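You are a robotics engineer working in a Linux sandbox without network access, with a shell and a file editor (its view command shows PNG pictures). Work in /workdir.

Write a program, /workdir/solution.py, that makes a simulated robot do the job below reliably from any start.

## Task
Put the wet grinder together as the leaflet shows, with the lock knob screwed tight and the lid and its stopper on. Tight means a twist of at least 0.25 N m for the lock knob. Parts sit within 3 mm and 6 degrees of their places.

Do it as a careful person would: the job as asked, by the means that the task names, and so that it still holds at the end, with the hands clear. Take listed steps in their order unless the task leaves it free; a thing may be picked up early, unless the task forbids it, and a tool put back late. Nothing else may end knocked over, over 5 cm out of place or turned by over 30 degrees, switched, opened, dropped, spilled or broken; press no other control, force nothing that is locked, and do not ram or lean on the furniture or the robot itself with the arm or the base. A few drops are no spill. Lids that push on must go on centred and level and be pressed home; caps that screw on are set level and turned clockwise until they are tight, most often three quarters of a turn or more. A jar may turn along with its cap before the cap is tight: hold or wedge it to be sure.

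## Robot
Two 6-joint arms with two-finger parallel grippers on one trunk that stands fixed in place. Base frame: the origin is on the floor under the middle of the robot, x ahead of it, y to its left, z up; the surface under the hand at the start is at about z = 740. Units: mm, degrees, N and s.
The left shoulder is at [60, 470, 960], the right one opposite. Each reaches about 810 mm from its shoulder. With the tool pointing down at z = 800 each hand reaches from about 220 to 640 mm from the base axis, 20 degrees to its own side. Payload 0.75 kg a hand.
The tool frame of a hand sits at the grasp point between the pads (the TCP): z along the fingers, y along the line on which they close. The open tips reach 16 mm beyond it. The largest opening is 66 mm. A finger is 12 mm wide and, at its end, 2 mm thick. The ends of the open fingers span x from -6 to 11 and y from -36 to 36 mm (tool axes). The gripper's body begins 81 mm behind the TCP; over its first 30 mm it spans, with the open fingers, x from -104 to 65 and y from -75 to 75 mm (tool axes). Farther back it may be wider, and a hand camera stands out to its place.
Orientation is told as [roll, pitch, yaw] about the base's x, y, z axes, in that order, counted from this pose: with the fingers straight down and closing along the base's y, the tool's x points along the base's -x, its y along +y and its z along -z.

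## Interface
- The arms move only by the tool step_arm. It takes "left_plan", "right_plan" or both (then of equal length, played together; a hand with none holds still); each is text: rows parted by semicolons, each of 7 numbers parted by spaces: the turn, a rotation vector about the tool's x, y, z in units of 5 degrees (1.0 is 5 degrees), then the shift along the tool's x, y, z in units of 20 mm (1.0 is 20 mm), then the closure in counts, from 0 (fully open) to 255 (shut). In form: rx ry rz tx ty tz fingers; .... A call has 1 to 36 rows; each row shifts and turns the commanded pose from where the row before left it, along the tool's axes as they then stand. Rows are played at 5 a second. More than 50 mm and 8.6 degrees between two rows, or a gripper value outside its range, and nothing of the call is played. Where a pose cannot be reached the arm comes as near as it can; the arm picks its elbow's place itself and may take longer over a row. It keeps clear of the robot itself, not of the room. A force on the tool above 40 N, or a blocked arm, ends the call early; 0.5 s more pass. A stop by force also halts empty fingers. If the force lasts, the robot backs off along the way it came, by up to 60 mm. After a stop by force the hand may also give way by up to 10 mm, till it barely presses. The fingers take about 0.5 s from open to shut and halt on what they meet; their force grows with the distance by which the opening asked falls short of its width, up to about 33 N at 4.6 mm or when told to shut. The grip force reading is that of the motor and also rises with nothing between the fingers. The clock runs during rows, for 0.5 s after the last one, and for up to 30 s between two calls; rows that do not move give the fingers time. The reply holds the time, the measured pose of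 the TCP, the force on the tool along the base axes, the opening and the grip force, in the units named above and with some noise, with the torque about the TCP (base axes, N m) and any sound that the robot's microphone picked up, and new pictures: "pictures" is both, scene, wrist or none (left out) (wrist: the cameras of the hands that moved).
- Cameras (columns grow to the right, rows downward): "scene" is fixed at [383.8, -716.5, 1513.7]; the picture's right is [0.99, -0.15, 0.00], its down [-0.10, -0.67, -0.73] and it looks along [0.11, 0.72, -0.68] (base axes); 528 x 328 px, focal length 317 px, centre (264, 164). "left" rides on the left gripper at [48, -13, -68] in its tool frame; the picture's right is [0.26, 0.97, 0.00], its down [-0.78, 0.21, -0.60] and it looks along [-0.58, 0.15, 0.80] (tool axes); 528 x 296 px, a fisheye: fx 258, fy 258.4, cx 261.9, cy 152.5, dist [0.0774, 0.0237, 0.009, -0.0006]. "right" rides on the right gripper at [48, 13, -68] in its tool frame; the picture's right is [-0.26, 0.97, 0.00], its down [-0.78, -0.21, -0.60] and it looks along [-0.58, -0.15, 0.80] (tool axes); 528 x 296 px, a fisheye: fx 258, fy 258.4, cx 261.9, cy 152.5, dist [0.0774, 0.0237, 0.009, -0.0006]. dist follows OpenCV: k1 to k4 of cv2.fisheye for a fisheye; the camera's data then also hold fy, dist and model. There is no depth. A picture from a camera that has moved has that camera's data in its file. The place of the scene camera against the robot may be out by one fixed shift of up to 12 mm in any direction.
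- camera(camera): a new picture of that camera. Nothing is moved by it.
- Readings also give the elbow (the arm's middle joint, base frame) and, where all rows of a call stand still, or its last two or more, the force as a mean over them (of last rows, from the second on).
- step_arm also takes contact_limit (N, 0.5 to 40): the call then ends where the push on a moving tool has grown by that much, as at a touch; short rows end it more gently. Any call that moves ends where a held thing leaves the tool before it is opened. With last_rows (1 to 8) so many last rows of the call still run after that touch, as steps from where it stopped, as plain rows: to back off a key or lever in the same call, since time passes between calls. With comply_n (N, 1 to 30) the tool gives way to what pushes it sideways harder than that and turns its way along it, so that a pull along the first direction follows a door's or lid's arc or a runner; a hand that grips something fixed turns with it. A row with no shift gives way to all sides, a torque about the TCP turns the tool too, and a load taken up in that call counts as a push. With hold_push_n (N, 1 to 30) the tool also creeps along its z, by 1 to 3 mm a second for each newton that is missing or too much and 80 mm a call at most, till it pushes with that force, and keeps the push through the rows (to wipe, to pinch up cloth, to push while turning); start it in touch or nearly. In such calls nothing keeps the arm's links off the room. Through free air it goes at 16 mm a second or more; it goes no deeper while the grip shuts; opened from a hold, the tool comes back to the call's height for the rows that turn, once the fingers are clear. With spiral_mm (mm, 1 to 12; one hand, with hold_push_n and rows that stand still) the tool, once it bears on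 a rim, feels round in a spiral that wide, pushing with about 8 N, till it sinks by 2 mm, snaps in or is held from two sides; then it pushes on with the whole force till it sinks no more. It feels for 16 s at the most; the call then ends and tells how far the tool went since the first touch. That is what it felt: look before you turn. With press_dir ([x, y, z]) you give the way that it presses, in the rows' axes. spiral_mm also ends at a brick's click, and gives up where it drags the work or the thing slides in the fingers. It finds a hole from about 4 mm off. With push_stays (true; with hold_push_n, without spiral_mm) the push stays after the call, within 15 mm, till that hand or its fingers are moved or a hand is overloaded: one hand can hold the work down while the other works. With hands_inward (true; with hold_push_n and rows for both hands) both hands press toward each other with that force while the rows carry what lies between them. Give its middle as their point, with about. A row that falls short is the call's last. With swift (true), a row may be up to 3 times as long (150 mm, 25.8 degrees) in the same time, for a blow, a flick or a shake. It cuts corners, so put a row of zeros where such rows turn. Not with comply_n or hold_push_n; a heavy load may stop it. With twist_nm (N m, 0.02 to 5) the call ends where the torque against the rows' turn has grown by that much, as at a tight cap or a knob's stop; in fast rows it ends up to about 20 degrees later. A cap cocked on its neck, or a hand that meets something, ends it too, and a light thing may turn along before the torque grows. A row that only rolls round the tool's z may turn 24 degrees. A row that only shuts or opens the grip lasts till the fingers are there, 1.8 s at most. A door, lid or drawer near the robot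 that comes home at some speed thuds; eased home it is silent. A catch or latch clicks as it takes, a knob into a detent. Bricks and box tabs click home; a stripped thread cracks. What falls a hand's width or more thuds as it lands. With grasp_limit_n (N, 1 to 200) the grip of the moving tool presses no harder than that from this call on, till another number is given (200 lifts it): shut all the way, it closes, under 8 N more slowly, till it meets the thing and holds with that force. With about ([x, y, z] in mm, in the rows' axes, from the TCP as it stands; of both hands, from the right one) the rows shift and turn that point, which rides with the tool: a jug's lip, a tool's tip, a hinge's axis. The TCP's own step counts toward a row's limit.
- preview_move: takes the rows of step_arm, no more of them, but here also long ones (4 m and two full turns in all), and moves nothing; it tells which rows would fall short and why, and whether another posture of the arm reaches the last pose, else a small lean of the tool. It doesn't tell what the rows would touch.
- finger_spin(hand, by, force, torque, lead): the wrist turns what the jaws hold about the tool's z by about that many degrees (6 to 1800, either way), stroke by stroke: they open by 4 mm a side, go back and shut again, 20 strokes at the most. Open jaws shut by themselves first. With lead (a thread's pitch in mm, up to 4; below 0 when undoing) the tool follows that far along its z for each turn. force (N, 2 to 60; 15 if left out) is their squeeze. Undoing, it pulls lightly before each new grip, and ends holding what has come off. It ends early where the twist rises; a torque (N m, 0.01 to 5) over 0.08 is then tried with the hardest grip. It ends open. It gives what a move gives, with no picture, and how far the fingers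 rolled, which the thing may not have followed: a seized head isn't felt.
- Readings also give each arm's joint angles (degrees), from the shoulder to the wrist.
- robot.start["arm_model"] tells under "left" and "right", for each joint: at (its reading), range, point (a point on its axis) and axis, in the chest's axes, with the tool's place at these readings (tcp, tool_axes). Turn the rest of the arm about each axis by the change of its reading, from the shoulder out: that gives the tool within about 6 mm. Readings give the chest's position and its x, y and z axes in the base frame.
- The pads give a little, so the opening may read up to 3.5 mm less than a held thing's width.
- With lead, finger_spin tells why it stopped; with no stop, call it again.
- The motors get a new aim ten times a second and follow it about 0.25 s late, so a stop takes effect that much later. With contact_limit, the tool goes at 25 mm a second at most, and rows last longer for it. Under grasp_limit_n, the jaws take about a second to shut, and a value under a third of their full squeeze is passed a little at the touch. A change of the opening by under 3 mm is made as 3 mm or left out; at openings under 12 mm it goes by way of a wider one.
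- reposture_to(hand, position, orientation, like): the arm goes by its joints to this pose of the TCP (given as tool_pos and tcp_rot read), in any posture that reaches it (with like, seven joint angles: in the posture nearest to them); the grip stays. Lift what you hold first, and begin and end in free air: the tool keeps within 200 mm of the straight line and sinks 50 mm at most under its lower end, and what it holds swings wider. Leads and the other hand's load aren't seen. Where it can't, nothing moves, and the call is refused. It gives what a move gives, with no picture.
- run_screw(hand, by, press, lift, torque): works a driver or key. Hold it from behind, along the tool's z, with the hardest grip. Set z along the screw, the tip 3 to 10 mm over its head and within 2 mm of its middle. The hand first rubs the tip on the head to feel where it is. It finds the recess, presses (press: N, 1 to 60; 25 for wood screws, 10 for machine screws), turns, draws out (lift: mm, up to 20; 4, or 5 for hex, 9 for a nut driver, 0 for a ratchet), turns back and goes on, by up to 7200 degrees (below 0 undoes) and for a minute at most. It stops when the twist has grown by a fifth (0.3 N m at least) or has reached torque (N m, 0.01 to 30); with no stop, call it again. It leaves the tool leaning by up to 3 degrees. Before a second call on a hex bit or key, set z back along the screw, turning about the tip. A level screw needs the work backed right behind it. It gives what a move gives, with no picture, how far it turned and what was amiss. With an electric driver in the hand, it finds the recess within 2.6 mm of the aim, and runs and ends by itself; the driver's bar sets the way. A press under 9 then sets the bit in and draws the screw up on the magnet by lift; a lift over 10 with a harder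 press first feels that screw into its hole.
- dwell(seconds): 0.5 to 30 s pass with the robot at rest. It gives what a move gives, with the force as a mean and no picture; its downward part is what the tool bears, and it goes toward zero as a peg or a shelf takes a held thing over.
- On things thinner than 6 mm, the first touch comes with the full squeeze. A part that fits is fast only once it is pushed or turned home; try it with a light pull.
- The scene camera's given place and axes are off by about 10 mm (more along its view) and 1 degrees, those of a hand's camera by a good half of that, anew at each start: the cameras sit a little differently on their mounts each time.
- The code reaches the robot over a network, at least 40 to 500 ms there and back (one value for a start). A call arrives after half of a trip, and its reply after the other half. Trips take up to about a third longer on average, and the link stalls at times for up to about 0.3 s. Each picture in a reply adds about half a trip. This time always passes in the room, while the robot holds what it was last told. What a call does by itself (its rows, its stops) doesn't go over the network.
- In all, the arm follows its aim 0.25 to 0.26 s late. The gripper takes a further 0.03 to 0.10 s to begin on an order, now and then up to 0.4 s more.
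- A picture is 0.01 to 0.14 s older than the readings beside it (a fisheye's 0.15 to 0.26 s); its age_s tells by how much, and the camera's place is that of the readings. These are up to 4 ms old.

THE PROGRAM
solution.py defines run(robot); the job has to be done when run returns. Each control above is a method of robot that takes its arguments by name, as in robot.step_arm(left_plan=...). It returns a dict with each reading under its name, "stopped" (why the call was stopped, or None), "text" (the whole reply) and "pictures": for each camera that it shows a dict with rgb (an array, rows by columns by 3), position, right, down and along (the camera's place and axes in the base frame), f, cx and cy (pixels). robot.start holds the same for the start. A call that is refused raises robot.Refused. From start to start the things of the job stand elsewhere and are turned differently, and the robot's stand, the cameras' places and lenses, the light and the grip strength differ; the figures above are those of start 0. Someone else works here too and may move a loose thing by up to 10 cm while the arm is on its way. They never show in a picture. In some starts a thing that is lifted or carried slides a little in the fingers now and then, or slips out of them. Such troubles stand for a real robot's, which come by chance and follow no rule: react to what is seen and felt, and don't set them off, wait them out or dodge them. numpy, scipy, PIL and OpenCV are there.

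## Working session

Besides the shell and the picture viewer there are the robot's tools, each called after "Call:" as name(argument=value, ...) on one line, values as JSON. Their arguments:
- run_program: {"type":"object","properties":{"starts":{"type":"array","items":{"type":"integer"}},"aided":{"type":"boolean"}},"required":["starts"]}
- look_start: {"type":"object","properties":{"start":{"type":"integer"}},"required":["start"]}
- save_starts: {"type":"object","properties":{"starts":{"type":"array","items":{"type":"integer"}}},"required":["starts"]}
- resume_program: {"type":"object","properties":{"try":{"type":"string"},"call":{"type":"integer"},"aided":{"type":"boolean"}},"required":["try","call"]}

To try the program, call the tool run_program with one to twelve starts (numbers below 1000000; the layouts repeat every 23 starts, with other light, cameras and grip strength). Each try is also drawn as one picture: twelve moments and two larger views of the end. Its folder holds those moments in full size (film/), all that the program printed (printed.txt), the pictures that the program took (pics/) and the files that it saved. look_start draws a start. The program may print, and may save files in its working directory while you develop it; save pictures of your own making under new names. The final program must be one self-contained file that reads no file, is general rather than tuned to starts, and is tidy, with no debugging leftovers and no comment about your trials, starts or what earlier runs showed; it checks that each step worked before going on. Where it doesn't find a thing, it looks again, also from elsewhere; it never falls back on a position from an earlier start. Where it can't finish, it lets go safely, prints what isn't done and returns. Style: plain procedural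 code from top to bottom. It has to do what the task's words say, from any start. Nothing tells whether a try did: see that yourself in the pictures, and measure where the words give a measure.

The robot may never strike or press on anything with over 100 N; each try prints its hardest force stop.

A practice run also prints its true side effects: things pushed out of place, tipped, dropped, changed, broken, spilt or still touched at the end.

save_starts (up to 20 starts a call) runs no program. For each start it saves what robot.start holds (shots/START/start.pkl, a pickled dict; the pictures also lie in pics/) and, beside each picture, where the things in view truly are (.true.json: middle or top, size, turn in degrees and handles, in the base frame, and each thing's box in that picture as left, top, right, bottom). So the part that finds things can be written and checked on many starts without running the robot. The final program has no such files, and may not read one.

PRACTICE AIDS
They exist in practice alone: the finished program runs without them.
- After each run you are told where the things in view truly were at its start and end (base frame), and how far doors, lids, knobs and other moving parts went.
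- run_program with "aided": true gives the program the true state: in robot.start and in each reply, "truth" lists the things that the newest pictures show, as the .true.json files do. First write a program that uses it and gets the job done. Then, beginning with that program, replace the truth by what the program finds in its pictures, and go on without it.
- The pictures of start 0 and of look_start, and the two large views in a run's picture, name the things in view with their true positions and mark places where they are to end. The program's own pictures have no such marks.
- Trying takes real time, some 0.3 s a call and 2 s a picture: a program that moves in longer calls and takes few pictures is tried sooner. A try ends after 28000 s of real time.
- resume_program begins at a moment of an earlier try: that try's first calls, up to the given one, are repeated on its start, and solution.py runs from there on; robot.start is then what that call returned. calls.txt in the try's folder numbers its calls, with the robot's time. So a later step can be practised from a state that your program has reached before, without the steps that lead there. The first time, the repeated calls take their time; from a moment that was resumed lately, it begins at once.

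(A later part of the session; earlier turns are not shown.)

View /workdir/tmp/rings_052.png

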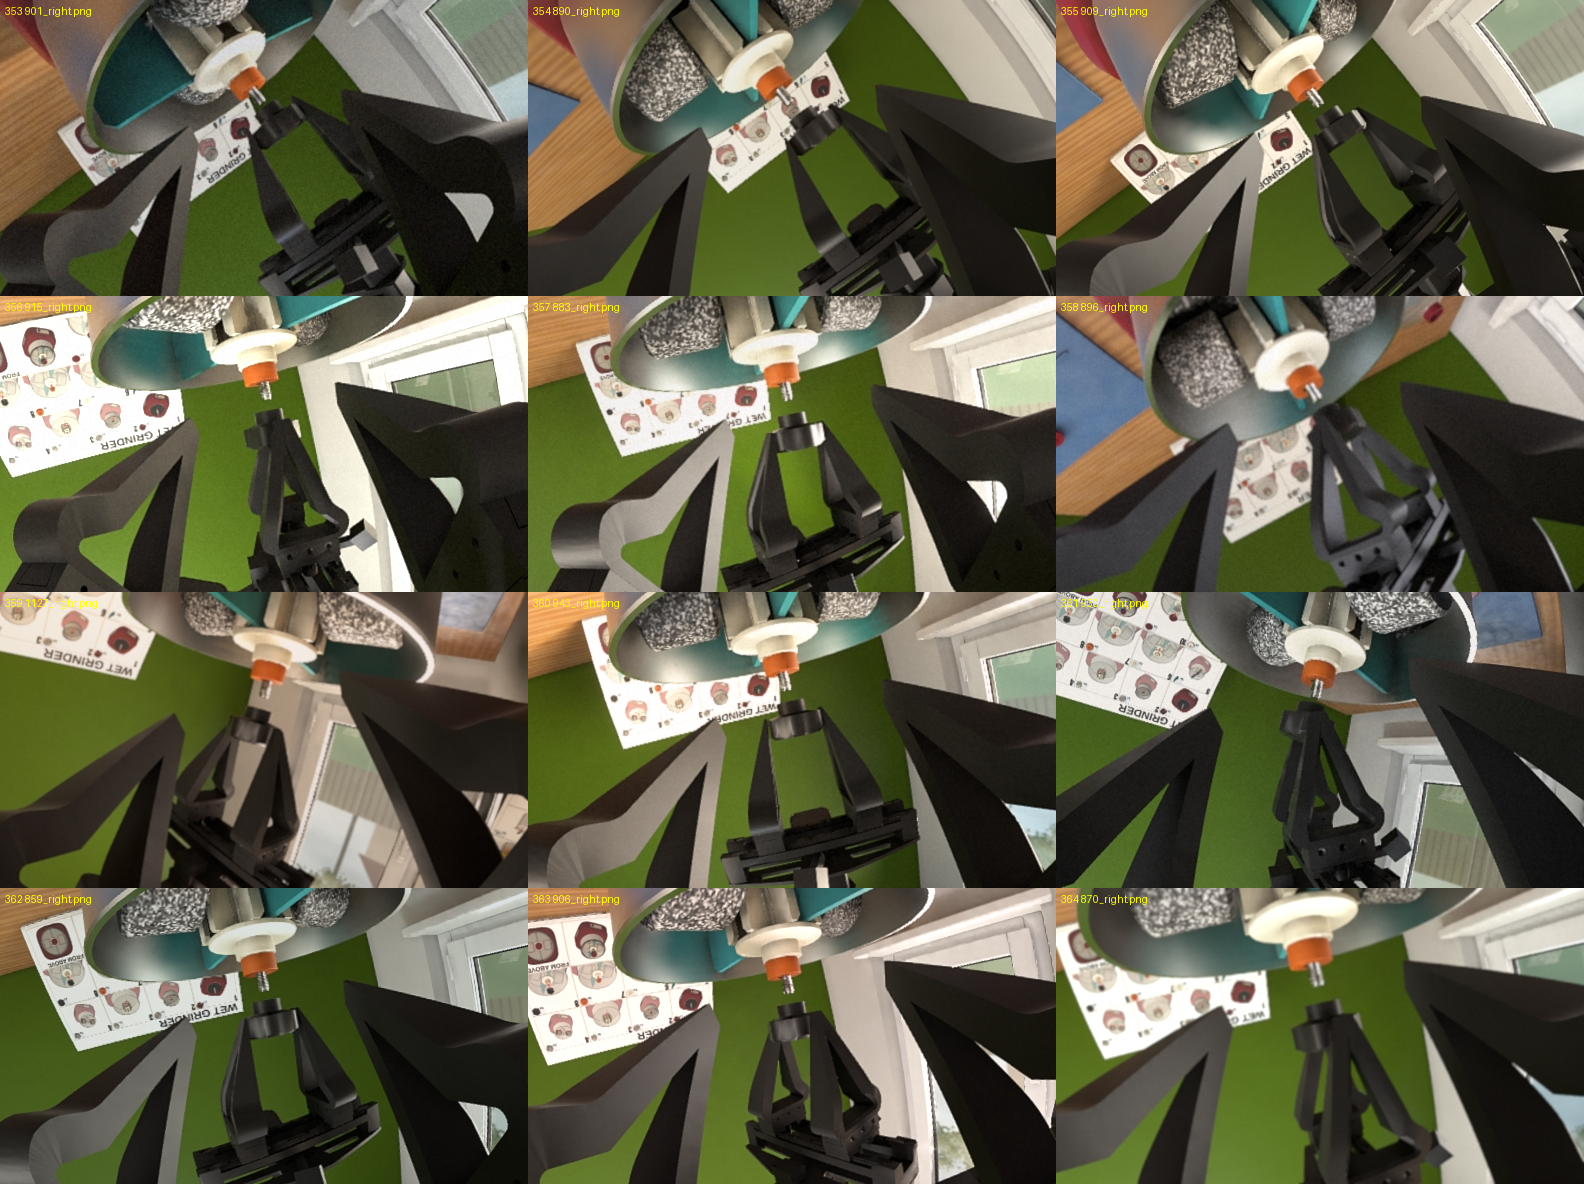

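View /workdir/tmp/ends_052.png

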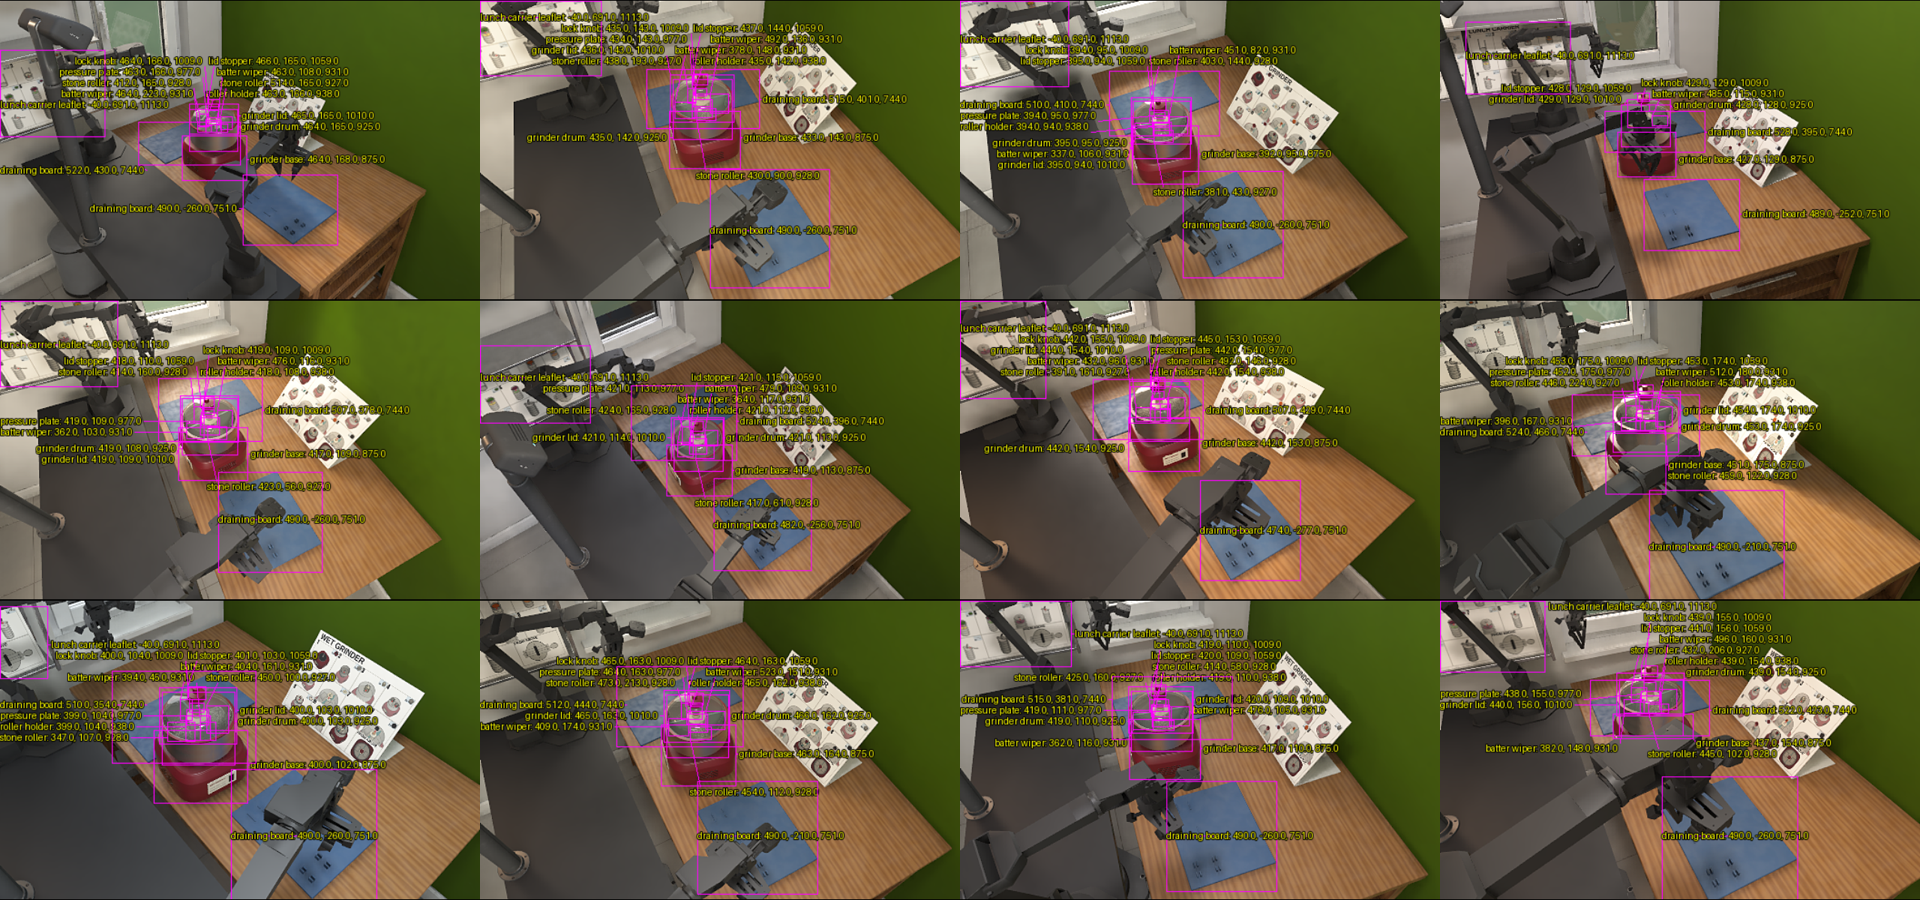

